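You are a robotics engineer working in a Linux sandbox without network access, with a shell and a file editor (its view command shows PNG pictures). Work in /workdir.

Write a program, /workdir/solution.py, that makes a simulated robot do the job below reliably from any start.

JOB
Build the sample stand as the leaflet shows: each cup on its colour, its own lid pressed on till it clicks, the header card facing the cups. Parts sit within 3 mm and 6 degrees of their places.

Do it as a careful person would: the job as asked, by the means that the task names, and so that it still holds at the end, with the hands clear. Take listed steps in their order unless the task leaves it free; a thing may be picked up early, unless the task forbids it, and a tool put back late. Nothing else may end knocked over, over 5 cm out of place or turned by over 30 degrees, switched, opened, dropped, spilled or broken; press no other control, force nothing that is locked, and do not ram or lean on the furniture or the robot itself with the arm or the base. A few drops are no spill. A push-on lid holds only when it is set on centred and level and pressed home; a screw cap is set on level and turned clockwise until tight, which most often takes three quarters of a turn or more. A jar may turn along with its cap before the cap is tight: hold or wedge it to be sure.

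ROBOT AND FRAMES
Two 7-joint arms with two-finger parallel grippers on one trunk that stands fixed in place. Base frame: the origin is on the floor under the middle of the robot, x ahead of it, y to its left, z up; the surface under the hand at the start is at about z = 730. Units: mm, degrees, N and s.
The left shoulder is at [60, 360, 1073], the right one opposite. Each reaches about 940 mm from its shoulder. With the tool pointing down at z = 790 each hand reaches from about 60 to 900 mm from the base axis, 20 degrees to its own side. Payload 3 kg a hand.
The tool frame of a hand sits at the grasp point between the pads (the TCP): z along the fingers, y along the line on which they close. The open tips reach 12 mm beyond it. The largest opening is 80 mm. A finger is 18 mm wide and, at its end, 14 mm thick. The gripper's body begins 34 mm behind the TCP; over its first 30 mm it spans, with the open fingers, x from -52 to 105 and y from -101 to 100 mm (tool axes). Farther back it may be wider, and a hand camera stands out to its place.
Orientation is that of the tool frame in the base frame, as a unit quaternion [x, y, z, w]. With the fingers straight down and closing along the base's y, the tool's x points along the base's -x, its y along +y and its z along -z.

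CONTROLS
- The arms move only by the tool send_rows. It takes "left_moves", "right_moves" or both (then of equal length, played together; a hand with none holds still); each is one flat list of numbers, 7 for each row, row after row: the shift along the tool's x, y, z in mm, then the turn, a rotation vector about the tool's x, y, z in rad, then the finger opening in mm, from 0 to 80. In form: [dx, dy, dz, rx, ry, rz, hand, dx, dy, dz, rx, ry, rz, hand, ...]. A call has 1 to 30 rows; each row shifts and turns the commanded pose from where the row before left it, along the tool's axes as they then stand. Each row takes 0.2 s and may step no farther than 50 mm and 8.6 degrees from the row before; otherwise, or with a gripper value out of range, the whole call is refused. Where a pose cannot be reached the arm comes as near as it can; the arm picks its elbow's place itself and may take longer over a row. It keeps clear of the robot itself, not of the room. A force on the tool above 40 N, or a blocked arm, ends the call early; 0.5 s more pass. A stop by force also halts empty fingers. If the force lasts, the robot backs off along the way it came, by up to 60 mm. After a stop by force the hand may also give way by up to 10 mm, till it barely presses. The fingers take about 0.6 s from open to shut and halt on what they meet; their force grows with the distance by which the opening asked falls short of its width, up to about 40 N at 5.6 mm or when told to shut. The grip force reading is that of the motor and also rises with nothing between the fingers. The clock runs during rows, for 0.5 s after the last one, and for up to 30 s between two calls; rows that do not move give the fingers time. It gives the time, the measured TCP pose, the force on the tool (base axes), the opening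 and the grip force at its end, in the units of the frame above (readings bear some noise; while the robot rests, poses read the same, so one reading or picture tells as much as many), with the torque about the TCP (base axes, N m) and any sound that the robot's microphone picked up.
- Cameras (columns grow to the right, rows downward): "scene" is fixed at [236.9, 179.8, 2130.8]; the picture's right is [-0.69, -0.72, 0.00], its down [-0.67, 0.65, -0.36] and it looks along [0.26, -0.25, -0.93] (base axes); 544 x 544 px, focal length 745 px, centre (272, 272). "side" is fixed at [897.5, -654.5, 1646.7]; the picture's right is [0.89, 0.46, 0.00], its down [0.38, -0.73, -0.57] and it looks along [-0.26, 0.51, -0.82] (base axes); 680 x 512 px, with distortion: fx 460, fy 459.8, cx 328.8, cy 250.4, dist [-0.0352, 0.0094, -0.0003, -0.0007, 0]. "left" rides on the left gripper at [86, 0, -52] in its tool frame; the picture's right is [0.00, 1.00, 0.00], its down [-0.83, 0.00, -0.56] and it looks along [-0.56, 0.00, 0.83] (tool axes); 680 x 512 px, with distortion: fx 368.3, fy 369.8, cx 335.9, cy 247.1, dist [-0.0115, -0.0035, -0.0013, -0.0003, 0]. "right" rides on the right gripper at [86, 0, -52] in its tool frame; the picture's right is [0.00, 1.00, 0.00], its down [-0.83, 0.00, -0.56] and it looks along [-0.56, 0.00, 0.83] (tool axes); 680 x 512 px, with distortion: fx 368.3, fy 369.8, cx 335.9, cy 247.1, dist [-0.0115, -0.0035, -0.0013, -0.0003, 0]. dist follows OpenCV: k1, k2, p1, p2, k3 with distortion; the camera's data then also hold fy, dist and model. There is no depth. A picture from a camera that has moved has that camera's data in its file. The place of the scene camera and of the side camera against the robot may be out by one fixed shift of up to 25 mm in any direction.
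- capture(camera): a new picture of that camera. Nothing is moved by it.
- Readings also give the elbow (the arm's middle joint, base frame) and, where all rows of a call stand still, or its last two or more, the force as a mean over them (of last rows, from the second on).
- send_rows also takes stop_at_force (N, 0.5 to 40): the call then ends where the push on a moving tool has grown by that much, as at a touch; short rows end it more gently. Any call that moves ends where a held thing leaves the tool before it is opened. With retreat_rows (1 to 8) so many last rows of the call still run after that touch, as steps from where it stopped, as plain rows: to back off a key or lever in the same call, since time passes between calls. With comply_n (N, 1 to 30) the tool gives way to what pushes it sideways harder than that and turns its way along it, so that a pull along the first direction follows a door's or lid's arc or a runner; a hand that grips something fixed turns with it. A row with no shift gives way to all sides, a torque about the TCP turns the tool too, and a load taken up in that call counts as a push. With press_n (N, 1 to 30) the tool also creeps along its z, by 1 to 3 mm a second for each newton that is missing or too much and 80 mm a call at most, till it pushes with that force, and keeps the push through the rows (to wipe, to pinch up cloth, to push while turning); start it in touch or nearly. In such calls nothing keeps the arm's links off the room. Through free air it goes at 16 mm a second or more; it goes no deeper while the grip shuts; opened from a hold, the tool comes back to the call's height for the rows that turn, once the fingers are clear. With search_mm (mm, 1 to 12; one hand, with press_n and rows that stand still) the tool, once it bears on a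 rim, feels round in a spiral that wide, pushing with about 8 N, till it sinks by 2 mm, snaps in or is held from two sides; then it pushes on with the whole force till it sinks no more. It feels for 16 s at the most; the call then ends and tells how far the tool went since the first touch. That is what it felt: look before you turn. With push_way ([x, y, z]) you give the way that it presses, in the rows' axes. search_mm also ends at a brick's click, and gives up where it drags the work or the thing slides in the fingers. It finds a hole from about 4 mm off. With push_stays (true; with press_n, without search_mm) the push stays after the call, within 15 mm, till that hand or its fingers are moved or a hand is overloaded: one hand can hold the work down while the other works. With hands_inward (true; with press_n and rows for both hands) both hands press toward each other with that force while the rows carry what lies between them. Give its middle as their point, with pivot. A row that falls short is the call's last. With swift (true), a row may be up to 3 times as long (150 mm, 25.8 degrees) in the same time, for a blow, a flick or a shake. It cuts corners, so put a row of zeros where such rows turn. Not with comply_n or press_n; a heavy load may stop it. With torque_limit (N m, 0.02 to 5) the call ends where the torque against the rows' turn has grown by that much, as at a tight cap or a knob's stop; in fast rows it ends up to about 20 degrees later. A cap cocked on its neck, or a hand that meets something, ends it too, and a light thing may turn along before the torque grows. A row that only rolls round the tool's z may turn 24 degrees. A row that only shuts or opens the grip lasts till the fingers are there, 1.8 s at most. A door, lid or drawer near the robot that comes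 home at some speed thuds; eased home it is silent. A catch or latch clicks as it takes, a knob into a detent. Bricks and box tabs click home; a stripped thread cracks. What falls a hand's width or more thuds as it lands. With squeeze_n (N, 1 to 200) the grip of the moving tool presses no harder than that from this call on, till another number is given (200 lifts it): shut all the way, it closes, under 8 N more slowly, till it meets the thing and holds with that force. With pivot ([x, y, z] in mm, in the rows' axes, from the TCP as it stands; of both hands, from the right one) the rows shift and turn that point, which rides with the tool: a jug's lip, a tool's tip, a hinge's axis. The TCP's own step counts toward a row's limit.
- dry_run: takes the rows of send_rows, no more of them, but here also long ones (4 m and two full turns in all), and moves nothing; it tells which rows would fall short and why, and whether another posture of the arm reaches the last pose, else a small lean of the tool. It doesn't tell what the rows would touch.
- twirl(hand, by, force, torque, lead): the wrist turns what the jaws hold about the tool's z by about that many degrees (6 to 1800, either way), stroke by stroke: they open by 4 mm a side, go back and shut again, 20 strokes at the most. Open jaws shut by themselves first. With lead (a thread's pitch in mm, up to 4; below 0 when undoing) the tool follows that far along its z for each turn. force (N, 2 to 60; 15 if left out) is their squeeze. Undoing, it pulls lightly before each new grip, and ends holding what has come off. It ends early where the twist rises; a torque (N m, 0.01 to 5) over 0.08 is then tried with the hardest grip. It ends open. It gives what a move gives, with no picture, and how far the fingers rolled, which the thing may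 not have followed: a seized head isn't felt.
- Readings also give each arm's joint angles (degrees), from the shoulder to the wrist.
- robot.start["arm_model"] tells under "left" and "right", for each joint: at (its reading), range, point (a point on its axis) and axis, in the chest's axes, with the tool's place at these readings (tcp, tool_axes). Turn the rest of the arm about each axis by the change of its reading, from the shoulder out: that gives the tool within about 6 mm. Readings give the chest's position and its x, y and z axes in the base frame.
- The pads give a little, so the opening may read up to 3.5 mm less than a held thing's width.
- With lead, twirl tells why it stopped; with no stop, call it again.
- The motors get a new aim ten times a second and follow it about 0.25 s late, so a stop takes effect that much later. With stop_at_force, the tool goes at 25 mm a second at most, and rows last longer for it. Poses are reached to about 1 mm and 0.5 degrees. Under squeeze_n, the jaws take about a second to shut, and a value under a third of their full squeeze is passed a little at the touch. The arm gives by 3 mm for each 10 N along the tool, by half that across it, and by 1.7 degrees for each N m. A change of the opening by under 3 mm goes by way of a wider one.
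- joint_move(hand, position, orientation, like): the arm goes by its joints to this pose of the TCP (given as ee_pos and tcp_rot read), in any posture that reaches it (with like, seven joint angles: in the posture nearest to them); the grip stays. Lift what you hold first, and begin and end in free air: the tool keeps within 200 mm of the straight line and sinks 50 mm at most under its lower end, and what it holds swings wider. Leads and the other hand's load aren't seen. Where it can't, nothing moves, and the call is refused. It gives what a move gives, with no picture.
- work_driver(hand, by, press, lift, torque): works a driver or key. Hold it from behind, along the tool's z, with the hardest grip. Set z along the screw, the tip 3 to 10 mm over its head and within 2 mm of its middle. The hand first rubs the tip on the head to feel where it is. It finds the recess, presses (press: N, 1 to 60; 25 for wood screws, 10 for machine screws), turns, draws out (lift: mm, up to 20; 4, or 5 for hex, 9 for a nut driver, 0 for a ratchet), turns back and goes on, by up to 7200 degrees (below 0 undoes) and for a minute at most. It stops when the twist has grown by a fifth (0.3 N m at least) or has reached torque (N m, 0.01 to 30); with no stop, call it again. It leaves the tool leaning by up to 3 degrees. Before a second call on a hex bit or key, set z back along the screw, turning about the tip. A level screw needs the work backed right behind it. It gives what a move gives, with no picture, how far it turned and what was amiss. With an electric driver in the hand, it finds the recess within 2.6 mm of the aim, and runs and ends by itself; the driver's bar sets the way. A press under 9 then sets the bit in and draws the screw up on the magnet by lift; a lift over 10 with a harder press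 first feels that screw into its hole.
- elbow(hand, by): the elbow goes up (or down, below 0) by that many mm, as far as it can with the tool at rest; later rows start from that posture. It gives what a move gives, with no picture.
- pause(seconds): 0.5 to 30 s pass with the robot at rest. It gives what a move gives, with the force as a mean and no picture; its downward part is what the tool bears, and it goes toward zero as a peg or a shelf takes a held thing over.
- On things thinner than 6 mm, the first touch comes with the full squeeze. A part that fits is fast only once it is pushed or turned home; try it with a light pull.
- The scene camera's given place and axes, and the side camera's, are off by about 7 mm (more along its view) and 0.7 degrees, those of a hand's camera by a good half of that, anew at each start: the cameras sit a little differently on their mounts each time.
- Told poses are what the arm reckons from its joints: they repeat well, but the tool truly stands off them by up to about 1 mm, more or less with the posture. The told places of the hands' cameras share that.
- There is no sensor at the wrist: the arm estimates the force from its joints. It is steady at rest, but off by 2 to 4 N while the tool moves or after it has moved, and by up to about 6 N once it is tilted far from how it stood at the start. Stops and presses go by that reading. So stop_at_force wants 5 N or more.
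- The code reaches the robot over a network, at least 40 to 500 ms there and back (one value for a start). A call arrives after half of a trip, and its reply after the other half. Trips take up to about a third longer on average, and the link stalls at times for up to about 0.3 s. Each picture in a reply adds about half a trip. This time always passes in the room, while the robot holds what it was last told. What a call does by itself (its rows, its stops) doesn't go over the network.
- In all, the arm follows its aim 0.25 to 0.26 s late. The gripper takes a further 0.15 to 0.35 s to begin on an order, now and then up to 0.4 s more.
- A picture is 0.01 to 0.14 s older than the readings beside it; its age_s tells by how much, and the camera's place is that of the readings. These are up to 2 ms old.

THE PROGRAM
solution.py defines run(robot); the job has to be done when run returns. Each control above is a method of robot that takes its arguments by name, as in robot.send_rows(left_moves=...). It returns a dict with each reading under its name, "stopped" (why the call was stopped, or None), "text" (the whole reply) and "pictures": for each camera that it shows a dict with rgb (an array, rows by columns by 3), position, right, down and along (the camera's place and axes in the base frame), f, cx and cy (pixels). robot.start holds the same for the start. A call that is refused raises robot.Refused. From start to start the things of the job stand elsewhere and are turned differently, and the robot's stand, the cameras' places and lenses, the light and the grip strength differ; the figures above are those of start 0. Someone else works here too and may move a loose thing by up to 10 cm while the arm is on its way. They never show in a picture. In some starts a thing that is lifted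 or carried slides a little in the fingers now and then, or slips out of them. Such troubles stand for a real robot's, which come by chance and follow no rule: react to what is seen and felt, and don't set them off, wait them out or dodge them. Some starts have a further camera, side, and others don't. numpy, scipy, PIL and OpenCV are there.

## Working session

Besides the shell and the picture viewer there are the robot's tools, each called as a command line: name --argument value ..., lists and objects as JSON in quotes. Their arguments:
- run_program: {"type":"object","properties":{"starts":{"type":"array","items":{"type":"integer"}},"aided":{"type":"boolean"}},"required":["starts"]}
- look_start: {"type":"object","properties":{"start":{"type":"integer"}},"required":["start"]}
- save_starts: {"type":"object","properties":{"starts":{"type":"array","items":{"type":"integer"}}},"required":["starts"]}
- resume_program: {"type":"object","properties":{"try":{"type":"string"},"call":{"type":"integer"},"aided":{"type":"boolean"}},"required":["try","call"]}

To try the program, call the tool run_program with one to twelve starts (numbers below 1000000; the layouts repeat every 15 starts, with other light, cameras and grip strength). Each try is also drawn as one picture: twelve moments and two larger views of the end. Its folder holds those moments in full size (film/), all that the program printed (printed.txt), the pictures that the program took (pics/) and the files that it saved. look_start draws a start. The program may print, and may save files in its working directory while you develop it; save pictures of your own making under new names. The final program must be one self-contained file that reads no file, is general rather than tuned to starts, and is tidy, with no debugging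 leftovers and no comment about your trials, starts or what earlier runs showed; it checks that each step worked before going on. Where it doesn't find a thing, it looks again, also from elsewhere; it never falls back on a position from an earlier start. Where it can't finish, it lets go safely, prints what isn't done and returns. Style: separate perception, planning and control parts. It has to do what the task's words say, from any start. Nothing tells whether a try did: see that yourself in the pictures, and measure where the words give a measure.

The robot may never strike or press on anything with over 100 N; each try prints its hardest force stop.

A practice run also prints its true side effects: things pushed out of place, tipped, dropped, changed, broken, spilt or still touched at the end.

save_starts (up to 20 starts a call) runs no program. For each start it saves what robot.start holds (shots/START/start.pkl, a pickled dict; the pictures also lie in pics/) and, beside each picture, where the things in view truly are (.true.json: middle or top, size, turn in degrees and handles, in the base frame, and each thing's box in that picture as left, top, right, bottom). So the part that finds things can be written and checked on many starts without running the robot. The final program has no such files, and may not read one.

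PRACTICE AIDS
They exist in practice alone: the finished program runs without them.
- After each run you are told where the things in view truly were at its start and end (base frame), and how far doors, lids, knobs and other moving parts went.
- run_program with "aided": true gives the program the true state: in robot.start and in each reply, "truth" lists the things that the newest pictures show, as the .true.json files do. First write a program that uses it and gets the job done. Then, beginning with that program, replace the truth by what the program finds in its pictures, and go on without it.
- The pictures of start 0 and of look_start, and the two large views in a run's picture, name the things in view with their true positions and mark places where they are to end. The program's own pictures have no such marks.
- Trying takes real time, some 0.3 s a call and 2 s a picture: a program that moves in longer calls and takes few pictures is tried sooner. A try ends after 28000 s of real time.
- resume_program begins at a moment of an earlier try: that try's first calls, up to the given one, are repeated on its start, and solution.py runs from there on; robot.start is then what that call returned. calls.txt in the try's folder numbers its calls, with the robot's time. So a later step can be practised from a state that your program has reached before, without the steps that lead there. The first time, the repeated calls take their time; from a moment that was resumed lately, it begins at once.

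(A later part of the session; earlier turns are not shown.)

```bash
cd /workdir; cat src/d_detect.py; cat src/f_control.py
```

```text
# ======================================================================================
# Perception: finding the parts
# ======================================================================================

WORK_AREA = np.array([[270, -640], [1000, 640]])
RELIEF_CELL = 4.0
ON_TABLE = (4, 4, FIXED, FIXED, FIXED, 5)
STANDING = (3, 3, 0.4, FIXED, FIXED, 3)
STAND_AT_REST = (1, 1, 0.4, 0.03, 0.03, 0.2)
PLAY = (0.8, 0.8, FIXED, FIXED, FIXED, 0.3)
SIDE_PLAY = (0.8, FIXED, FIXED, FIXED, FIXED, FIXED)
SEATED = (1.5, 1.5, 0.5, 0.6, 0.6, 1)
PINCHED = (0.5, 0.3, 3, 0.5, 3, 0.5)
HANGING = (1, 0.6, 3, 1.5, 3, FIXED)
TUMBLED = (4, 4, 4, 8, 8, 8)


def learn_table_tint(camera, pictures, level):
    """The mat is the commonest colour in the middle of the table."""
    spots = lattice(range(370, 830, 12), range(-400, 400, 12), [level])
    hues = []
    for picture in pictures:
        pixels, inside = picture.project(spots)
        hues.append(sample(picture.hues, pixels[inside]))
    hues = np.vstack(hues)
    tint = np.median(hues, axis=0)
    for width in (0.12, 0.06, 0.04):
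        tint = np.median(hues[np.abs(hues - tint)[:, :2].max(1) < width], axis=0)
    camera.table_tint = tint


def paint_match(picture, shape, poses, blind, occlusion=False):
    """For each pose and each of the shape's patches: the shares of its spots that are seen with the
    right and with a wrong colour."""
    poses = np.asarray(poses)
    right, wrong = [], []
    for tint, spots, wanted in shape.patches:
        if occlusion:
            spots = spots[shape.faces(spots, apply(inverse(poses[0]), picture.eye))]
        pixels, seen = picture.project(spots @ poses[:, :3, :3].transpose(0, 2, 1) + poses[:, None, :3, 3])
        seen &= ~lookup(blind, pixels)
        agrees = (lookup(picture.tints, pixels) & BIT[tint] > 0) == wanted
        right.append((seen & agrees).sum(1) / max(len(spots), 3))
        wrong.append((seen & ~agrees).sum(1) / max(len(spots), 3))
    return np.transpose(right), np.transpose(wrong)


def paint_score(picture, shape, poses, blind, occlusion=False):
    right, wrong = paint_match(picture, shape, poses, blind, occlusion)
    return (right - wrong).mean(1)


def blobs(picture, tint, blind, level):
    """The middles and areas, on a level plane, of the picture's patches of one tint."""
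    mask = ((picture.tints & BIT[tint] > 0) & ~blind).astype(np.uint8)
    mask = cv2.morphologyEx(mask, cv2.MORPH_OPEN, np.ones((3, 3), np.uint8))
    mask = cv2.morphologyEx(mask, cv2.MORPH_CLOSE, np.ones((3, 3), np.uint8))
    for contour in cv2.findContours(mask, cv2.RETR_LIST, cv2.CHAIN_APPROX_SIMPLE)[0]:
        if cv2.contourArea(contour) > 70:
            moments = cv2.moments(cv2.convexHull(picture.on_level(contour, level)[:, :2].astype(np.float32)))
            middle = np.array([moments['m10'], moments['m01']]) / max(moments['m00'], 1.0)
            if np.all((middle > WORK_AREA[0]) & (middle < WORK_AREA[1])):
                yield middle, moments['m00']


def guesses(thing, views, level):
    """The poses on the table at which patches of colour suggest the thing, the likeliest first."""
    shape, found = thing.shape, []
    turns = np.array([turn('z', yaw) for yaw in np.arange(0, max(shape.period, 1), min(15, 350 / thing.radius))])
    for picture, blind in views:
        patches = {}
        for tint, point, area in shape.marks:
            if (tint, point[2]) not in patches:
                patches[tint, point[2]] = list(blobs(picture, tint, blind, level + point[2]))
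            for middle, size in patches[tint, point[2]]:
                if 0.35 < size / area < 2.6:
                    poses = shift(*middle, level) @ turns @ shift(*-point[:2])
                    scores = paint_score(picture, shape, poses, blind)
                    found.append((scores.max(), poses[scores.argmax()]))
    rated = []
    for _, pose in sorted(found, key=lambda guess: -guess[0])[:70]:
        rated.append((sum(max(0.0, paint_score(p, shape, [pose], blind)[0]) ** 2 for p, blind in views), pose))
    kept = []
    for _, pose in sorted(rated, key=lambda guess: -guess[0]):
        if all(gap(pose, other)[0] > 18 or (shape.period == 360 and gap(pose, other)[1] > 90) for other in kept):
            kept.append(pose)
    return kept


def centre_on_paint(thing, pose, views):
    """Moves a pose over the table to where the thing's colours agree best with the pictures."""
    views = [(p, blind) for p, blind in views if paint_match(p, thing.shape, [pose], blind)[0].mean() > 0.2]
    for step in (4.0, 1.5):
        yaws = np.arange(-2, 3) * min(3 * step, 60 * step / thing.radius) if thing.shape.period else [0]
        moves = sorted(lattice(step * np.arange(-2, 3), step * np.arange(-2, 3), yaws), key=np.linalg.norm)
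        poses = [pose @ flat(x, y, 0, yaw) for x, y, yaw in moves]
        scores = np.zeros(len(poses))
        for picture, blind in views:
            scores += np.maximum(paint_score(picture, thing.shape, poses, blind, True), 0) ** 2
        pose = poses[scores.argmax()]
    return pose


def support(thing, pose, picture, blind, others):
    """From 0 to 1: how well a picture bears out this pose, by colours and by edges."""
    right, wrong = (shares[0] for shares in paint_match(picture, thing.shape, [pose], blind, True))
    seen = right + wrong
    outline = Outline(picture, thing.shape, pose, others)
    if seen.mean() < 0.3 or len(outline) < 20:
        return 0.0
    colours = right[seen > 0.2] / seen[seen > 0.2]
    edges = outline.match(pose, 2.5).hit.mean()
    colours = (colours.mean() + np.quantile(colours, thing.shape.doubtful)) / 2
    return seen.mean() * np.clip((colours - 0.6) / 0.35, 0, 1) * np.clip((edges - 0.35) / 0.5, 0, 1)


def known(things, itself=None):
    return [(t.shape, t.pose) for t in things if t is not itself and t.pose is not None]


def views_of(pictures, others):
    """Each picture with the pixels that the fingers or other things take up."""
    return [(picture, picture.silhouette([(picture.fingers, picture.hand), *others])) for picture in pictures]


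def leans(shape, pose):
    return [pose @ turn('x', angle) for angle in np.arange(-4, 5) * shape.slack / 2] if shape.slack else [pose]


def examine(thing, pose, views, others):
    """Fits a rough pose on the table to the nearest views. Returns their support and the pose."""
    views = [(p, blind) for p, blind in views if paint_score(p, thing.shape, [pose], blind, True)[0] > 0.15]
    views = sorted(views, key=lambda view: np.linalg.norm(view[0].eye - pose[:3, 3]))[:4]
    pictures = [picture for picture, _ in views]
    pose = snap(thing.shape, leans(thing.shape, pose), pictures, grid(4.8, 0.8), others)
    pose = refine(thing.shape, pose, pictures, ON_TABLE, others, (3.5, 3, 2.5, 2)).pose
    return sum(support(thing, pose, p, blind, others) for p, blind in views), pose


def find(thing, pictures, others, level, hint=None):
    """The support of the pose on the table that the pictures bear out best, and that pose."""
    views = views_of(pictures, others)
    found = [(0.0, None) if hint is None else examine(thing, flat(*hint[:2, 3], level + thing.shape.stand, yaw_of(hint)),
                                                      views, others)]
    for count, pose in enumerate(guesses(thing, views, level + thing.shape.stand)[:14]):
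        if count < 4 or max(backing for backing, _ in found) < 0.5:
            found.append(examine(thing, centre_on_paint(thing, pose, views), views, others))
    return max(found, key=lambda entry: entry[0])


class Search:
    """Looks for a thing that may have fallen over, or onto others."""

    def __init__(self, thing, pictures, others, surroundings):
        self.thing, self.others, self.origin = thing, others, surroundings.origin
        self.views, self.floor = views_of(pictures, []), surroundings.relief(others)
        tints, spots, normals = zip(*thing.shape.coats)
        self.bits = np.repeat([BIT[tint] for tint in tints], list(map(len, spots)))
        self.spots, self.normals = np.vstack(spots), np.vstack(normals)
        self.random = np.random.default_rng(0)

    def in_the_open(self, points):
        points = points - self.origin
        return points[..., 2] > lookup(self.floor, points[..., 1::-1] / RELIEF_CELL)

    def places(self):
        """The points on which each of the thing's colours falls in many pictures, the likeliest first."""
        points = lattice(*(range(lo, hi, 8) for lo, hi in WORK_AREA.T), self.origin[2] + np.arange(4, 120, 8))
        points, bits = points[self.in_the_open(points)], np.unique(self.bits)
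        votes, looks = np.zeros((len(bits), len(points))), np.zeros(len(points))
        for picture, blind in self.views:
            pixels, seen = picture.project(points)
            seen &= ~lookup(blind, pixels)
            looks += seen
            for bit, row in zip(bits, votes):
                row += seen * lookup(cv2.blur((picture.tints & bit > 0).astype(np.float32), (9, 9)), pixels)
        shares, found = votes.prod(0) ** (1 / len(bits)) / (looks + 5), []
        while len(found) < 8 and shares.max() > 0.1:
            found.append(points[shares.argmax()])
            shares[np.linalg.norm(points - found[-1], axis=1) < self.thing.radius + 15] = 0
        return found

    def nearest_views(self, place):
        views = [(p, blind) for p, blind in self.views for pixel, inside in [p.project(place)]
                 if inside and not lookup(blind, pixel) and not p.covered(place[None], self.others)[0]]
        return sorted(views, key=lambda view: np.linalg.norm(view[0].eye - place))[:6]

    def coat_scores(self, views, poses):
        """From 0 to 1 for each pose: how well the views show the thing's colours there."""
        axes = poses[:, :3, :3].transpose(0, 2, 1)
        points, normals = poses[:, None, :3, 3] + self.spots @ axes, self.normals @ axes
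        in_the_open, scores = self.in_the_open(points), []
        for picture, blind in views:
            rays = picture.eye - points
            rays /= np.linalg.norm(rays, axis=-1, keepdims=True)
            pixels, seen = picture.project(points)
            seen &= in_the_open & ((normals * (rays - 0.45 * normals)).sum(-1) >= 0) & ~lookup(blind, pixels)
            right = lookup(picture.tints, pixels) & self.bits > 0
            scores.append(np.maximum((seen * (2 * right - 1)).sum(1) / (seen.sum(1) + 10), 0))
        above_table = (points[..., 2] > self.origin[2] - 1).mean(1)
        upright_enough = poses[:, 2, 2] >= np.cos(np.radians(self.thing.shape.greatest_tilt))
        return np.mean(scores, axis=0) * above_table ** 2 * upright_enough

    def scattered(self, poses, shifts, turns):
        """The poses, shifted and turned about the thing's middle by chance: by about so many mm and degrees."""
        moves = self.random.normal(0, [shifts] * 3 + [turns] * 3, (len(poses), 6))
        return poses @ shift(*self.thing.centre) @ np.array([twist(move) for move in moves]) @ shift(*-self.thing.centre)

    def rough_pose(self, place, views):
        """Breeds poses near a place from those that fit the colours best."""
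        radius = self.thing.radius
        poses = self.scattered([shift(*place - self.thing.centre)] * 2500, radius / 3, 90)
        for scatter in np.geomspace(20, 1, 14):
            best = poses[np.argsort(-self.coat_scores(views, poses))[:50]]
            poses = np.r_[best, self.scattered(np.repeat(best, 9, axis=0), radius * scatter / 80, scatter)]
        return poses[0]

    def rate(self, pose):
        """Fits a rough pose to the edges. Returns how well edges and colours bear it out, and the fitted pose."""
        views = self.nearest_views(apply(pose, self.thing.centre))
        if len(views) < 2:
            return 0.0, pose
        for reaches in ((12, 10, 8, 6, 5), (5, 3.5, 2.5, 2, 2)):
            fit = refine(self.thing.shape, pose, [picture for picture, _ in views], TUMBLED, self.others, reaches)
            pose = fit.pose
        return fit.agreement * self.coat_scores(views, pose[None])[0], pose

    def find(self):
        """The rating of the pose that the pictures bear out best, and that pose."""
        found, centre = [(0.0, None)], shift(*self.thing.centre)
        for place in self.places():
            if len(views := self.nearest_views(place)) > 1:
                pose = self.rough_pose(place, views)
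                found += map(self.rate, (pose, pose @ centre @ turn('x', 180) @ inverse(centre)))
        best = max(found, key=lambda entry: entry[0])
        for scatter in np.geomspace(15, 2, 20) if best[0] else ():
            best = max(best, self.rate(self.scattered([best[1]], 1.5, scatter)[0]), key=lambda entry: entry[0])
        return best


def at_rest(shape, pose, level):
    """A fitted pose, set flat if it nearly is so on the table. A round thing's y is made level."""
    if tilt_of(pose) < 7 and abs(pose[2, 3] - level) < 3:
        return flat(*pose[:2, 3], level, yaw_of(pose))
    return pose if shape.period else pose @ turn('z', np.degrees(np.arctan2(pose[2, 1], pose[2, 0])))


def confirm(thing, pose, pictures, others, spread):
    """Fits a pose that is known to a few mm to close pictures."""
    fits = [refine(thing.shape, start, pictures, spread, others)
            for start in (pose, snap(thing.shape, leans(thing.shape, pose), pictures, grid(2.4, 0.4), others))]
    return max(fits, key=lambda fit: fit.agreement)


def fit_on_way(thing, goal, way_out, pictures, others):
    """Fits a part that is in its seat or somewhere on its way in."""
    stops = [shift(*share * way_out) @ goal for share in np.linspace(0, 1, 8)]
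    start = snap(thing.shape, stops, pictures, grid(3, 0.75, np.eye(3)), others)
    return max((confirm(thing, pose, pictures, others, SEATED) for pose in (goal, start)), key=lambda fit: fit.agreement)


def follow(stand, picture, others):
    """Fits the stand to a close picture. A push at one end may have shifted and turned it."""
    fit = confirm(stand, stand.pose, [picture], others, STAND_AT_REST)
    if not fit.good(0.85):
        pivot = shift(*picture.hand[:3, 3])
        turns = [pivot @ turn('z', yaw) @ inverse(pivot) @ stand.pose for yaw in np.arange(-4, 4.1, 0.5)]
        start = snap(stand.shape, turns, [picture], grid(12, 0.75), others)
        pushed = refine(stand.shape, start, [picture], STAND_AT_REST, others)
        if pushed.good(fit.agreement + 0.05):
            fit = pushed
    return fit


def fit_in_hand(shape, held, picture, others, spread):
    """The pose in the tool frame of a shape between the fingers, where it may have slid or swung."""
    hand = picture.hand
    fit = refine(shape, hand @ held, [picture], spread, others, (8, 6, 4, 3, 2, 2), hand)
    if not fit.good(0.7, 0):
        swings = [hand @ turn('y', angle) @ held for angle in sorted(range(-48, 49, 3), key=abs)]
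        slides = lattice(np.arange(-6, 6.1, 0.75), np.arange(-4, 30, 0.6), [0]) @ [hand[:3, 0], -UP, UP]
        start = snap(shape, swings, [picture], slides, others)
        slid = refine(shape, start, [picture], spread, others, (6, 4, 3, 2, 2), hand)
        if slid.good(fit.agreement + 0.1):
            fit = slid
    return Fit(inverse(hand) @ fit.pose, fit.agreement, fit.points)


class Surroundings:
    """All that stands about besides the parts (leaflet, wall, the neighbours' things), as a height map.
    Space is free where a picture shows the bare table or a part behind it."""

    CELL = 2 * RELIEF_CELL

    def __init__(self, pictures, things, level):
        self.origin = np.array([200.0, -760.0, level])
        count = np.array([112, 190, 42])
        floor = self.origin + self.CELL * lattice(range(count[0]), range(count[1]), [0])
        filled = np.ones((count[2], len(floor)), bool)
        for picture in pictures:
            sight = self._free_sight(picture, things)
            for layer, cells in enumerate(filled):
                open_cells = np.flatnonzero(cells)
                points = floor[open_cells] + [0, 0, layer * self.CELL]
                pixels, inside = picture.project(points)
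                cells[open_cells[inside & (np.linalg.norm(points - picture.eye, axis=1) < lookup(sight, pixels))]] = False
        self.heights = self.CELL * np.cumprod(filled, axis=0).sum(0).reshape(count[:2])
        self._limit_heights()
        solid = self.CELL * np.arange(count[2]) < self.heights[..., None]
        self.room = self.CELL * (ndimage.distance_transform_edt(~solid) - 0.5)

    @staticmethod
    def _free_sight(picture, things):
        """For each pixel, how far its ray is known to meet none of the surroundings."""
        sight = np.where(picture.tints & (BIT['mat'] | BIT['side table']) > 0, 750, 0).astype(np.float32)
        for thing in things:
            if thing.pose is not None:
                behind = 40 if thing.kind == 'card' else thing.radius + 20
                sight[picture.silhouette([(thing.shape, thing.pose)])] = np.linalg.norm(thing.middle - picture.eye) + behind
        sight = cv2.erode(cv2.dilate(sight, np.ones((3, 3))), np.ones((7, 7)))
        _, labels, stats, _ = cv2.connectedComponentsWithStats((sight > 0).astype(np.uint8))
        sight[(stats[labels, cv2.CC_STAT_AREA] < 0.04 * sight.size) | picture.silhouette([(picture.fingers, picture.hand)])] = 0
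        return sight

    def _limit_heights(self):
        """The pictures only bound the heights. Wide things are leaflets that lean back to the wall; the rest is low."""
        free = ndimage.binary_opening(self.heights == 0, np.ones((2, 2)))
        rows = np.arange(len(free))[:, None]
        front = np.maximum.accumulate(np.where(free, rows, -1), axis=0)
        heights = np.where((front >= 0) & ndimage.binary_opening(self.heights > 0, np.ones((2, 2))), self.heights, 0.0)
        wide = ndimage.binary_opening(ndimage.maximum_filter1d(heights > 0, 6, axis=0), np.ones((1, 32))) & (heights > 0)
        ramp = 1.8 * self.CELL * np.cumsum(np.maximum.accumulate(wide, axis=0), axis=0) - 10
        self.heights = np.where(ramp > 0, ramp, np.minimum(heights, 72))
        self.heights[np.flatnonzero(free.sum(1) > 20).max():] = np.inf

    def relief(self, pairs):
        """The height of the surroundings and of (shape, pose) pairs over each small square of the table."""
        heights = np.kron(np.minimum(self.heights, 400), np.ones((2, 2)))
        for shape, pose in pairs:
            for body, _ in shape.solids:
                corners = apply(pose, body.corners) - self.origin
                outline = cv2.convexHull((corners[:, 1::-1] / RELIEF_CELL).round().astype(np.int32))
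                heights = np.maximum(heights, cv2.fillConvexPoly(np.zeros_like(heights), outline, corners[:, 2].max()))
        return heights

    def distance(self, points):
        cells = (points - self.origin) / self.CELL
        return ndimage.map_coordinates(self.room, cells.T, order=1, mode='nearest')


# ======================================================================================
# Control: one arm's moves, grip and camera
# ======================================================================================

class Trouble(Exception):
    """A step went wrong in a way that another try may mend."""


class Slip(Trouble):
    """The robot felt a held thing leave the fingers."""


class Link:
    """The robot, its newest readings, and a count of the snaps and clicks that it has heard."""

    def __init__(self, robot):
        self.robot, self.readings, self.snaps = robot, robot.start, 0

    def call(self, control, **arguments):
        try:
            reply = getattr(self.robot, control)(**arguments)
        except self.robot.Refused as refusal:
            raise Trouble(f'the robot refuses: {refusal}') from refusal
        if 'left_ee_pos' in reply:
            self.readings = reply
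        self.snaps += bool(re.search('heard:.*(snap|click)', reply['text']))
        return reply


def rows_through(start, poses, step, angle=8.0):
    """Row steps (mm and rad, along the tool's axes) that lead in straight lines through the poses."""
    rows = []
    for goal in poses:
        change = untwist(inverse(start) @ goal)
        count = int(max(np.linalg.norm(change[:3]) / step, np.linalg.norm(change[3:]) / angle)) + 1
        for index in range(count):
            turned = twist([0, 0, 0, *(change[3:] * index / count)])
            rows.append([*(change[:3] / count @ turned[:3, :3]), *np.radians(change[3:] / count)])
        start = goal
    return rows


class Arm:
    def __init__(self, link, side):
        self.link, self.side = link, side
        self.camera = Camera()
        self.opening = 80.0
        self.exact = None
        self.first_posture = list(self.read('joint angles'))

    def read(self, name):
        return self.link.readings[f'{self.side}_{name}']

    @property
    def pose(self):
        """The tool's pose; a picture taken since the last move tells its turn more finely than the readings."""
        if self.exact is not None:
            return self.exact
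        pose = shift(*self.read('ee_pos'))
        pose[:3, :3] = Rotation.from_quat(self.read('tcp_rot')).as_matrix()
        return pose

    @property
    def width(self):
        return self.read('width')

    @property
    def force(self):
        return np.array(self.read('ft_force'))

    @property
    def roll(self):
        return SIDES[self.side] * (self.read('joint angles')[-1] - ROLL_MIDDLE)

    @property
    def twisted(self):
        """Whether upper arm or forearm have wound themselves far round, toward the ends of their joints."""
        return np.abs(self.read('joint angles')[:5:2]).max() > 105

    def route(self, goal, height):
        return route(self.side, self.pose, goal, height, self.roll)

    def moves(self, rows):
        return {f'{self.side}_moves': [float(value) for row in rows for value in (*row, self.opening)]}

    def send(self, rows, **options):
        """Plays the rows. Returns the last reply."""
        self.exact = None
        for first in range(0, len(rows), 30):
            reply = self.link.call('send_rows', **self.moves(rows[first:first + 30]), **options)
            if reply['stopped']:
                break
        return reply

    def play(self, rows, **options):
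        """Plays rows that nothing should stop."""
        stopped = self.send(rows, **options)['stopped']
        if stopped:
            raise (Slip if 'left the tool' in stopped else Trouble)(f'the {self.side} arm was {stopped}')

    def still(self, count=1, **options):
        return self.send([[0.0] * 6] * count, **options)

    def reaches(self, poses):
        rows = rows_through(self.pose, poses[::-1 - len(poses) // 24][::-1], 400, 70)
        return 'every row is in reach' in self.link.call('dry_run', **self.moves(rows[:30]))['text']

    def move(self, *poses, step=45.0):
        """Moves through free air."""
        self.play(rows_through(self.pose, poses, step))
        distance, angle = gap(self.pose, poses[-1])
        if distance > 8 or angle > 4:
            raise Trouble(f'the {self.side} arm falls short of its goal')

    def swing(self, goal):
        """Goes by the joints to a pose, in a posture like the first one. Returns whether it could."""
        try:
            self.link.call('joint_move', hand=self.side, position=goal[:3, 3].tolist(), like=self.first_posture,
                           orientation=Rotation.from_matrix(goal[:3, :3]).as_quat().tolist())
        except Trouble:
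            return False
        self.exact = None
        return True

    def shift_rows(self, shifts, step):
        return rows_through(self.pose, [shift(*total) @ self.pose for total in np.cumsum(shifts, axis=0)], step)

    def slide(self, *shifts, step=20.0, **options):
        """Shifts the tool along the base's axes and leaves its turn alone."""
        self.play(self.shift_rows(shifts, step), **options)

    def feel(self, way, force=6.0, step=3.0):
        """Moves slowly by a shift or till it touches, and eases a push. Returns how far short it stopped."""
        goal, before, along = self.pose[:3, 3] + way, self.force, way / np.linalg.norm(way)
        self.send(self.shift_rows([way], step), stop_at_force=force)
        short = (goal - self.pose[:3, 3]) @ along
        if (before - self.force) @ along > 6:
            self.slide(-1.5 * along)
        return short

    def press(self, way, force, seconds=0.6, **options):
        """Pushes in a direction with a force."""
        self.still(round(seconds / 0.2), press_n=force, push_way=(way @ self.pose[:3, :3]).tolist(), **options)

    def settle(self, goal, back, point=(0, 0, 0), tolerance=0.35, tries=5):
        """Brings a point that rides with the tool (in its axes) to its place at the goal. The arm moves in
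        small jumps, so it backs off and comes again till it is near enough."""
        way = back / np.linalg.norm(back)
        self.move(goal, step=10.0)
        if gap(goal, self.pose)[1] > 0.55:
            self.move(shift(*back) @ goal, goal, step=10.0)
        for _ in range(tries):
            error = apply(goal, point) - apply(self.pose, point)
            if np.linalg.norm(error - (error @ way) * way) < tolerance and abs(error @ way) < 1.2:
                break
            self.slide(back + 0.75 * error, -back)

    def shut(self, force, opening=0.0):
        """Shuts the fingers with a force, but no farther than to an opening, and lets them come to rest."""
        self.opening = opening
        self.still(2 if force > 8 else 1, squeeze_n=force)
        for _ in range(6):
            before = self.width
            self.link.call('pause', seconds=0.8)
            if abs(before - self.width) < 0.4:
                break

    def open(self, opening):
        self.opening = float(min(opening, 80))
        self.still(2)

    def look(self):
        data = self.link.call('capture', camera=self.side)['pictures'][self.side]
        picture = Picture(data, self.camera, self.pose, self.width)
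        self.exact = picture.tool
        return picture
```

```bash
cd /workdir; cat src/b_parts.py; sed -n 150,344p src/c_vision.py
```

```text
# ======================================================================================
# The kit: each part's shape in its own frame, with z up from its underside
# ======================================================================================

COLOURS = ('yellow', 'green', 'red', 'blue', 'black')
DOT_X = dict(zip(COLOURS, (-132.15, -74.05, -11.25, 55.3, 124.6)))
DOT_RADIUS = dict(zip(COLOURS, (18.9, 20.7, 22.8, 23.4, 23.9)))
HOLE_RADIUS = dict(zip(COLOURS, (18.1, 19.9, 22.0, 22.7, 23.3)))
CUP_HEIGHT = dict(zip(COLOURS, (42.0, 47.0, 50.0, 56.0, 64.0)))
CUP_RADIUS = dict(zip(COLOURS, (20.4, 22.7, 25.0, 26.4, 28.0)))
CUP_FOOT = dict(zip(COLOURS, (15.0, 16.85, 18.7, 19.5, 20.1)))
LID_RADIUS = dict(zip(COLOURS, (21.9, 24.2, 26.7, 27.9, 29.5)))
LID_HEIGHT, LID_SKIRT, LID_OVERLAP = 13.9, 5.2, 4.0
BASE_TOP, ROW_Y, MORTISE_X, MORTISE_FLOOR = 21.9, -6.95, 175.95, 10.2
SLOT_Y, SLOT_FLOOR = 34.1, 10.0
SHOULDER, UPRIGHT_HEIGHT, CROSS_HOLE_Z = 27.6, 54.7, 42.1
SHELF_THICKNESS = 8.8
SHELF_TOP = MORTISE_FLOOR + SHOULDER + SHELF_THICKNESS
PEG_SIDE, PEG_HALF = 8.8, 27.9
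CARD_HEIGHT, CARD_BAND, CARD_SEAT = 114.5, 57.0, 6.1
HOLDER_HALF, HOLDER_TOP = 25.0, 21.0


def span(half, middle=0.0):
    return middle - half, middle + half


def base_shape():
    shape = Shape(4.0)
    pockets = [(span(9.5, x), span(24.5, ROW_Y), MORTISE_FLOOR) for x in span(MORTISE_X)]
    pockets.append((span(80.85), span(2.95, SLOT_Y), SLOT_FLOOR))
    shape.outline(span(197.85), span(46.85), (BASE_TOP,))
    for colour in COLOURS:
        shape.circle(DOT_X[colour], ROW_Y, BASE_TOP, DOT_RADIUS[colour])
        shape.paint(colour, ring(DOT_RADIUS[colour] - 5, BASE_TOP, 8, DOT_X[colour], ROW_Y))
        if colour != 'black':
            shape.mark(colour, (DOT_X[colour], ROW_Y, BASE_TOP), np.pi * DOT_RADIUS[colour] ** 2)
    shape.paint('wood', lattice(range(-180, 181, 30), (-39, 25, 42), [BASE_TOP]))
    shape.spacing = 2.0
    for xs, ys, _ in pockets:
        shape.outline(xs, ys, (BASE_TOP,))
    shape.solid(Convex.box(span(197.85), span(46.85), (0, BASE_TOP)),
                *(Convex.box(xs, ys, (floor, BASE_TOP + 3)) for xs, ys, floor in pockets))
    return shape


def shelf_shape():
    shape = Shape(3.0, greatest_tilt=40)
    faces, through = (0, SHELF_THICKNESS), (-3, SHELF_THICKNESS + 3)
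    shape.outline(span(194.85), span(28.9), faces)
    hollows = []
    for x in span(MORTISE_X):
        shape.outline(span(10.0, x), span(11.5), faces)
        hollows.append(Convex.box(span(10.0, x), span(11.5), through))
    for colour in COLOURS:
        for z in faces:
            shape.circle(DOT_X[colour], 0, z, HOLE_RADIUS[colour], 40)
        hollows.append(Convex.cone(DOT_X[colour], 0, through, [HOLE_RADIUS[colour]] * 2, outer=True))
        shape.mark('shaded mat', (DOT_X[colour], 0, SHELF_THICKNESS / 2), 0.9 * np.pi * HOLE_RADIUS[colour] ** 2)
    shape.solid(Convex.box(span(194.85), span(28.9), faces), *hollows)
    webs = [-157, -104, -44, 22, 90, 157]
    shape.paint('shelf', lattice(webs, (-24, -12, 0, 12, 24), [SHELF_THICKNESS]))
    shape.paint('shelf', lattice(span(184), span(21), [SHELF_THICKNESS]))
    shape.coat('shelf', np.r_[lattice(webs, (-25, -9, 9, 25), [7]), lattice(span(191), (-25, -9, 9, 25), [7])])
    shape.paint('shelf', np.vstack([ring(HOLE_RADIUS[c] - 6, 6, 6, DOT_X[c]) for c in COLOURS]), False)
    shape.paint('shelf', np.r_[lattice(webs, span(37), [0]), lattice(span(205), (-15, 0, 15), [0])], False)
    return shape


def upright_shape():
    shape = Shape(1.8, 180)
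    thick, foot, tenon = 8.8, 23.75, 10.85
    profile = [(-foot, 0), (foot, 0), (foot, SHOULDER), (tenon, SHOULDER), (tenon, UPRIGHT_HEIGHT),
               (-tenon, UPRIGHT_HEIGHT), (-tenon, SHOULDER), (-foot, SHOULDER)]
    for a, b in zip(profile, profile[1:] + profile[:1]):
        shape.line((-thick, *a), (thick, *a))
        for x in span(thick):
            shape.line((x, *a), (x, *b))
    for y in span(tenon):
        shape.outline(span(5.3), (y,), span(5.25, CROSS_HOLE_Z))
    shape.solid(Convex.box(span(thick), span(foot), (0, SHOULDER)))
    shape.solid(Convex.box(span(thick), span(tenon), (0, UPRIGHT_HEIGHT)),
                Convex.box(span(5.3), span(tenon + 3), span(5.25, CROSS_HOLE_Z)))
    shape.paint('wood', lattice(span(6.5), (-21, -15, 15, 21), [SHOULDER]))
    shape.paint('wood', lattice(span(6.5), (-8, 0, 8), [UPRIGHT_HEIGHT]))
    shape.paint('wood', np.r_[lattice(span(thick), (-20, 0, 20), [5]), lattice(span(6), span(foot), [5])])
    shape.paint('table', np.r_[lattice(span(15), (-20, 0, 20), [0]), lattice(span(6), span(30), [0])])
    shape.mark('wood', (0, 0, 25), 1700)
    shape.coat('wood', np.r_[lattice(span(7), (-22, -7, 7, 22), (2, 14, 26)), lattice(span(7), span(9), (35, 45, 53))])
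    return shape


def peg_shape():
    shape = Shape(1.3, 180, greatest_tilt=50)
    half, nose, straight = PEG_SIDE / 2, 3.2, PEG_HALF - 3.1
    for x, z in itertools.product((-1, 1), repeat=2):
        shape.line((x * half, -straight, half + z * half), (x * half, straight, half + z * half))
        for y in (-1, 1):
            shape.line((x * half, y * straight, half + z * half), (x * nose, y * PEG_HALF, half + z * nose))
    for y in span(PEG_HALF):
        shape.outline(span(nose), (y,), span(nose, half))
    shape.solid(Convex.box(span(half), span(straight), (0, PEG_SIDE)))
    shape.solid(Convex.box(span(nose), span(PEG_HALF), span(nose, half)))
    shape.paint('peg', lattice(span(2), range(-24, 25, 6), [PEG_SIDE]))
    shape.paint('table', np.r_[lattice(span(11), (-24, -12, 0, 12, 24), [0]), lattice(span(2), span(34), [0])])
    shape.mark('peg', (0, 0, half), 620)
    shape.coat('peg', lattice(span(2.2), np.linspace(-26, 26, 9), span(2.2, half)))
    return shape


def cup_wall(colour, z):
    """The radius of a cup's wall at a height."""
    return np.interp(z, (0, CUP_HEIGHT[colour] - 2.5), (CUP_FOOT[colour], CUP_RADIUS[colour] - 1.4))


def cup_shape(colour):
    shape = Shape(2.5, 0)
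    height, radius = CUP_HEIGHT[colour], CUP_RADIUS[colour]
    for z in (0, 0.355 * height, 0.662 * height):
        shape.circle(0, 0, z, cup_wall(colour, z), 40)
    shape.tube(height - 0.9, radius - 0.95, 0.95)
    shape.cone((0, height - 2.5), (CUP_FOOT[colour], cup_wall(colour, height)))
    shape.paint('paper', np.r_[ring(radius - 3.5, height, 16), ring(radius / 2, height, 6)])
    tint = 'ink' if colour == 'black' else colour
    shape.paint(tint, ring(cup_wall(colour, 0.18 * height), 0.18 * height, 24))
    shape.paint('table', ring(radius + 8, 0, 16))
    shape.mark('paper', (0, 0, height - 2), np.pi * radius ** 2)
    for band, shares in ((tint, (0.07, 0.28, 0.73, 0.86)), ('paper', (0.41, 0.61))):
        for z in height * np.array(shares):
            shape.coat(band, ring(cup_wall(colour, z), z, 14), ring(1, 0, 14))
    shape.coat('paper', np.r_[ring(radius - 3, height, 16), ring(radius / 2, height, 8)], UP)
    return shape


def lid_shape(colour):
    shape = Shape(2.5, 0)
    radius = LID_RADIUS[colour]
    neck, crown = radius - 3.45, radius - 4.15
    for z, r in ((0, radius), (LID_SKIRT, radius), (LID_SKIRT, neck), (LID_HEIGHT, crown)):
        shape.circle(0, 0, z, r, 56)
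    shape.cone((0, LID_SKIRT), (radius, radius))
    shape.cone((LID_SKIRT, LID_HEIGHT), (neck, crown))
    shape.paint(colour, np.r_[ring(crown - 1.5, LID_HEIGHT, 16), ring(crown / 2, LID_HEIGHT, 6)])
    shape.paint('table', ring(radius + 6, 0, 16))
    shape.mark(colour, (0, 0, LID_HEIGHT / 2), np.pi * radius ** 2)
    shape.coat(colour, np.r_[ring(radius - 1.5, 2.5, 20), ring(crown - 1.5, LID_HEIGHT - 1.5, 20)])
    return shape


def card_shape():
    """The header card; its print faces -y."""
    shape = Shape(3.0, stand=CARD_SEAT)
    shape.slack = 2.0
    size = span(79.7), span(2.5), (0, CARD_HEIGHT)
    shape.outline(*size)
    shape.line((-79.7, -2.5, CARD_BAND), (79.7, -2.5, CARD_BAND))
    shape.solid(Convex.box(*size))
    shape.paint('teal', lattice(range(-75, 76, 25), [-2.5], (CARD_BAND + 4, CARD_HEIGHT - 4)))
    shape.paint('pale', lattice(range(-75, 76, 25), [-2.5], (CARD_BAND - 5, 34)))
    shape.paint('teal', lattice(span(87), [-2.5], (65, 85, 105)), False)
    shape.paint('wood', lattice((-34, -17, 0, 17, 34), (-15, -8), [HOLDER_TOP - CARD_SEAT]))
    shape.mark('teal', (0, -2.5, (CARD_BAND + CARD_HEIGHT) / 2), 11000)
    shape.mark('wood', (0, -14, 10), 3000)
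    return shape


def holder_shape():
    """The wooden foot in which the card stands at first."""
    shape = Shape(2.5)
    blocks = [(span(HOLDER_HALF), (0, CARD_SEAT))] + [((y * 3.0, y * 19.0), (CARD_SEAT, HOLDER_TOP)) for y in (-1, 1)]
    for ys, zs in blocks:
        shape.outline(span(39.9), ys, zs)
        shape.solid(Convex.box(span(39.9), ys, zs))
    return shape


def finger_shape(opening):
    """The two fingers in the tool frame, with the edges that the hand's own camera sees."""
    shape = Shape(1.0)
    front, tip, heel = 9.6, 9.4, -4.8
    for side in (-1, 1):
        face, inner, back, outer = (side * (opening / 2 + y) for y in (-0.5, 2.5, 8.85, 13.6))
        shape.line((front, inner, tip), (front, back, tip))
        shape.line((front, back, tip - 1), (front, back, heel))
        shape.line((front, outer, tip - 2), (front, outer, heel))
        shape.line((-front, inner, heel), (-front, back, heel))
        shape.line((-front, back, heel), (front, back, heel))
        shape.solid(Convex.box(span(9.8), (face, outer + side), (heel - 0.5, 11)))
        shape.solid(Convex.box(span(11), (back - side, side * (opening / 2 + 27)), (-36, heel)))
    return shape


@dataclass(eq=False)
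class Thing:
    """A part with the pose at which it was last seen, or None while that is not known. Its seat is its pose on
    the base once it is mounted. It was last brought to the tried seat; the way out is the shift that frees it there."""
    kind: str
    shape: Shape
    colour: str = ''
    pose: np.ndarray = None
    seat: np.ndarray = None
    tried_seat: np.ndarray = None
    way_out: np.ndarray = None

    def __post_init__(self):
        corners = self.shape.corners()
        self.centre = (corners.min(0) + corners.max(0)) / 2
        self.radius = np.linalg.norm(corners - self.centre, axis=1).max()

    def __str__(self):
        return f'{self.colour} {self.kind}'.strip()

    @property
    def middle(self):
        return apply(self.pose, self.centre)
        if not own_fingers:
            keep = keep[~shape.hides(points[keep], eye)]
            keep = keep[~picture.covered(apply(pose, points[keep]), others)]
        self.points, self.tangents, self.rims = points[keep], tangents[keep], rims[keep]

    def __len__(self):
        return len(self.points)

    def place(self, pose):
        """The points in the base frame, their pixels, and the edges' normals in the picture."""
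        points = apply(pose, self.points)
        pixels = self.picture.project(points)[0]
        along = self.picture.project(points + 0.2 * self.tangents @ pose[:3, :3].T)[0] - pixels
        along /= np.linalg.norm(along, axis=1, keepdims=True) + 1e-9
        return points, pixels, np.c_[-along[:, 1], along[:, 0]]

    def match(self, pose, reach):
        """Looks across each edge, so many pixels to either side, for the edge in the picture."""
        picture = self.picture
        points, pixels, normals = self.place(pose)
        steps = np.arange(-reach - 1, reach + 1.01, 0.5)
        across = pixels[:, None] + steps[:, None] * normals[:, None]
        along = np.c_[normals[:, 1], -normals[:, 0]][:, None]
        profile = np.mean([sample(picture.smooth, across + k * along) for k in (-1.6, 0, 1.6)], axis=0)
        change = profile[:, 2:] - profile[:, :-2]
        slope = np.linalg.norm(change, axis=2) * ~(self.rims[:, None] & (change.sum(2) > 0))
        steps = steps[1:-1]
        peaks = np.zeros_like(slope)
        peaks[:, 1:-1] = slope[:, 1:-1] * ((slope[:, 1:-1] >= slope[:, 2:]) & (slope[:, 1:-1] > slope[:, :-2]))
        floor = 1.3 * picture.grain + 0.012 * profile.mean((1, 2))
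        contrast = np.maximum(peaks / floor[:, None] - 1, 0)
        best = np.argmax(np.sqrt(np.minimum(contrast, 8)) * np.exp(-(steps / reach) ** 2), axis=1)
        rows, best = np.arange(len(best)), best.clip(1, len(steps) - 2)
        before, peak, after = (slope[rows, best + k] for k in (-1, 0, 1))
        error = steps[best] + np.clip(0.25 * (before - after) / np.minimum(before - 2 * peak + after, -1e-6), -0.3, 0.3)
        certainty = np.clip(contrast[rows, best] / 2, 0, 1)

        local = apply(inverse(picture.pose), points)
        scaled = normals * picture.focal / local[:, 2:]
        pull = np.c_[scaled, -(scaled * local[:, :2]).sum(1) / local[:, 2]] @ picture.pose[:3, :3].T
        weight = certainty / (1 + (error / (0.25 * reach)) ** 2) ** 2
        return Matches(points, pull, error, weight, (certainty > 0.15) & (np.abs(error) < 1.0))


@dataclass
class Matches:
    """Edge points with their offsets in pixels, and the pixels per mm by which a shift moves them."""
    points: np.ndarray
    pull: np.ndarray
    error: np.ndarray
    weight: np.ndarray
    hit: np.ndarray

    def jacobian(self, frame):
        """How the offsets answer to a small twist of the points in this frame."""
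        pull = self.pull @ frame[:3, :3]
        return np.c_[pull, np.radians(np.cross(apply(inverse(frame), self.points), pull))]


@dataclass
class Fit:
    pose: np.ndarray
    agreement: float
    points: int

    def good(self, agreement=0.55, points=25):
        return self.agreement >= agreement and self.points >= points


def edge_score(outline, pose, moves):
    """How well the outline lies on the picture's edges after each of these shifts."""
    picture = outline.picture
    points, pixels, normals = outline.place(pose)
    pick = slice(None, None, max(1, len(points) // 160))
    points, pixels, normals, rims = points[pick], pixels[pick], normals[pick], outline.rims[pick]
    rates = np.stack([picture.project(points + axis)[0] - pixels for axis in np.eye(3)])
    moved = pixels + np.tensordot(moves, rates, 1)
    ahead, behind = sample(picture.smooth, moved + 1.2 * normals), sample(picture.smooth, moved - 1.2 * normals)
    floor = 4 * picture.grain + 0.06 * (ahead + behind).mean(-1)
    step = np.linalg.norm(ahead - behind, axis=-1) / floor * ~(rims & ((ahead - behind).sum(-1) > 0))
    return (step ** 2 / (1 + step ** 2)).mean(1) * len(outline)


def grid(reach, step, axes=np.eye(3)[:2]):
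    ticks = np.arange(-reach, reach + step / 2, step)
    return np.array(list(itertools.product(ticks, repeat=len(axes)))) @ axes


def snap(shape, poses, pictures, moves, others=()):
    """Of these poses, each with each of the shifts, the one that fits the pictures best."""
    best, best_score = poses[0], -1.0
    for pose in poses:
        outlines = [o for o in (Outline(p, shape, pose, others) for p in pictures) if len(o) > 8]
        if outlines:
            scores = sum(edge_score(o, pose, moves) for o in outlines) / (sum(map(len, outlines)) + 10)
            if scores.max() > best_score:
                best, best_score = shift(*moves[scores.argmax()]) @ pose, scores.max()
    return best


def refine(shape, pose, pictures, spread, others=(), reaches=(5, 3.5, 2.5, 2, 2), frame=None):
    """Fits a pose to the pictures' edges. The spread (mm and degrees, in the frame, by default a level
    one at the shape) is how far each of its six freedoms is expected to be off."""
    frame = levelled(pose) if frame is None else frame
    stiffness, change = 1 / np.square(np.hypot(spread, [0, 0, 0, shape.slack, 0, 0])), np.zeros(6)
    fitted, matches = pose, []
    for index, reach in enumerate(reaches):
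        if index in (0, 2):
            outlines = [o for o in (Outline(p, shape, fitted, others) for p in pictures) if len(o) > 8]
        if not outlines:
            return Fit(pose, 0.0, 0)
        normal, drive = np.diag(stiffness), -stiffness * change
        matches = [outline.match(fitted, reach) for outline in outlines]
        for match in matches:
            jacobian = match.jacobian(frame @ twist(change))
            normal = normal + jacobian.T @ (jacobian * match.weight[:, None])
            drive = drive + jacobian.T @ (match.weight * match.error)
        change = change + np.linalg.solve(normal, drive)
        fitted = frame @ twist(change) @ inverse(frame) @ pose
    hits = np.concatenate([match.hit for match in matches])
    return Fit(fitted, hits.mean(), len(hits))


def calibrate_on_fingers(camera, pictures):
    """Finds the camera's shift on its mount from where its pictures show the fingers."""
    def best_near(place, moves):
        camera.correction = shift(*place)
        scores = sum(edge_score(Outline(p, p.fingers, p.hand, own_fingers=True), p.hand, -moves @ p.pose[:3, :3].T)
                     for p in pictures)
        return scores.max(), place + moves[scores.argmax()]

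    rough = [best_near(np.array([0, 0, depth]), grid(17, 0.6)) for depth in np.arange(-26.0, 26.1)]
    place = max(rough, key=lambda entry: entry[0])[1]
    camera.correction = shift(*best_near(place, grid(1.0, 0.2, np.eye(3)))[1])


def adjust(pictures, things, reaches=(6, 4, 3, 2, 2)):
    """Fits the cameras' mounts, the things on the table and the table's height to all pictures at once.
    Returns the change of that height."""
    cameras = list({id(p.camera): p.camera for p in pictures}.values())
    spreads = ([[5, 5, 5, 0.6, 0.6, 0.6]] * len(cameras) + [[0.35, 0.35, 0.35, 0.04, 0.04, 0.04]] * len(pictures)
               + [[5, 5, FIXED, FIXED, FIXED, 5]] * len(things) + [[FIXED, FIXED, 5, FIXED, FIXED, FIXED]])
    stiffness = 1 / np.square(np.ravel(spreads))
    slot = {id(item): 6 * i + np.arange(6) for i, item in enumerate([*cameras, *pictures, *things, None])}
    change = np.zeros(len(stiffness))
    for item in cameras:
        change[slot[id(item)]] = untwist(item.correction)
    for item in pictures:
        change[slot[id(item)]] = untwist(item.nudge)
    for index, reach in enumerate(reaches):
        if index in (0, 2):
            outlines = [(None, Outline(p, p.fingers, p.hand, own_fingers=True)) for p in pictures]
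            outlines += [(t, Outline(p, t.shape, t.pose, blockers(p, t.shape, t.pose, things, t)))
                         for p in pictures for t in things if p.project(t.pose[:3, 3])[1] or t.radius > 100]
        normal, drive = np.diag(stiffness), -stiffness * change
        for thing, outline in outlines:
            picture = outline.picture
            if len(outline) < 12:
                continue
            match = outline.match(picture.hand if thing is None else thing.pose, reach)
            blocks = [(picture.camera, -match.jacobian(picture.pose))]
            if thing is not None:
                blocks += [(picture, -match.jacobian(picture.told)), (thing, match.jacobian(thing.pose)),
                           (None, match.jacobian(np.eye(4)))]
            columns = np.concatenate([slot[id(item)] for item, _ in blocks])
            jacobian = np.hstack([block for _, block in blocks])
            weight = match.weight * min(1.0, 150 / len(outline)) * (0.3 if thing is None else 1.0)
            normal[np.ix_(columns, columns)] += jacobian.T @ (jacobian * weight[:, None])
            drive[columns] += jacobian.T @ (weight * match.error)
        step = np.linalg.solve(normal, drive)
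        change += step
        for item in cameras:
            item.correction = item.correction @ twist(step[slot[id(item)]])
        for item in pictures:
            item.nudge = item.nudge @ twist(step[slot[id(item)]])
        for item in things:
            item.pose = shift(z=step[-4]) @ item.pose @ twist(step[slot[id(item)]])
    return change[-4]


def blockers(picture, shape, pose, things, itself=None):
    """The (shape, pose) pairs of those things that may stand between the camera and a shape."""
    corners = shape.corners()
    middle = apply(pose, corners.mean(0)) - picture.eye
    distance = np.linalg.norm(middle)
    spread = np.arctan2(np.linalg.norm(corners - corners.mean(0), axis=1).max(), distance)
    found = []
    for thing in things:
        if thing is not itself and thing.pose is not None:
            other = thing.middle - picture.eye
            angle = np.arccos(np.clip(other @ middle / np.linalg.norm(other) / distance, -1, 1))
            if angle < spread + np.arcsin(min(1.0, thing.radius / np.linalg.norm(other))):
                found.append((thing.shape, thing.pose))
    return found
```

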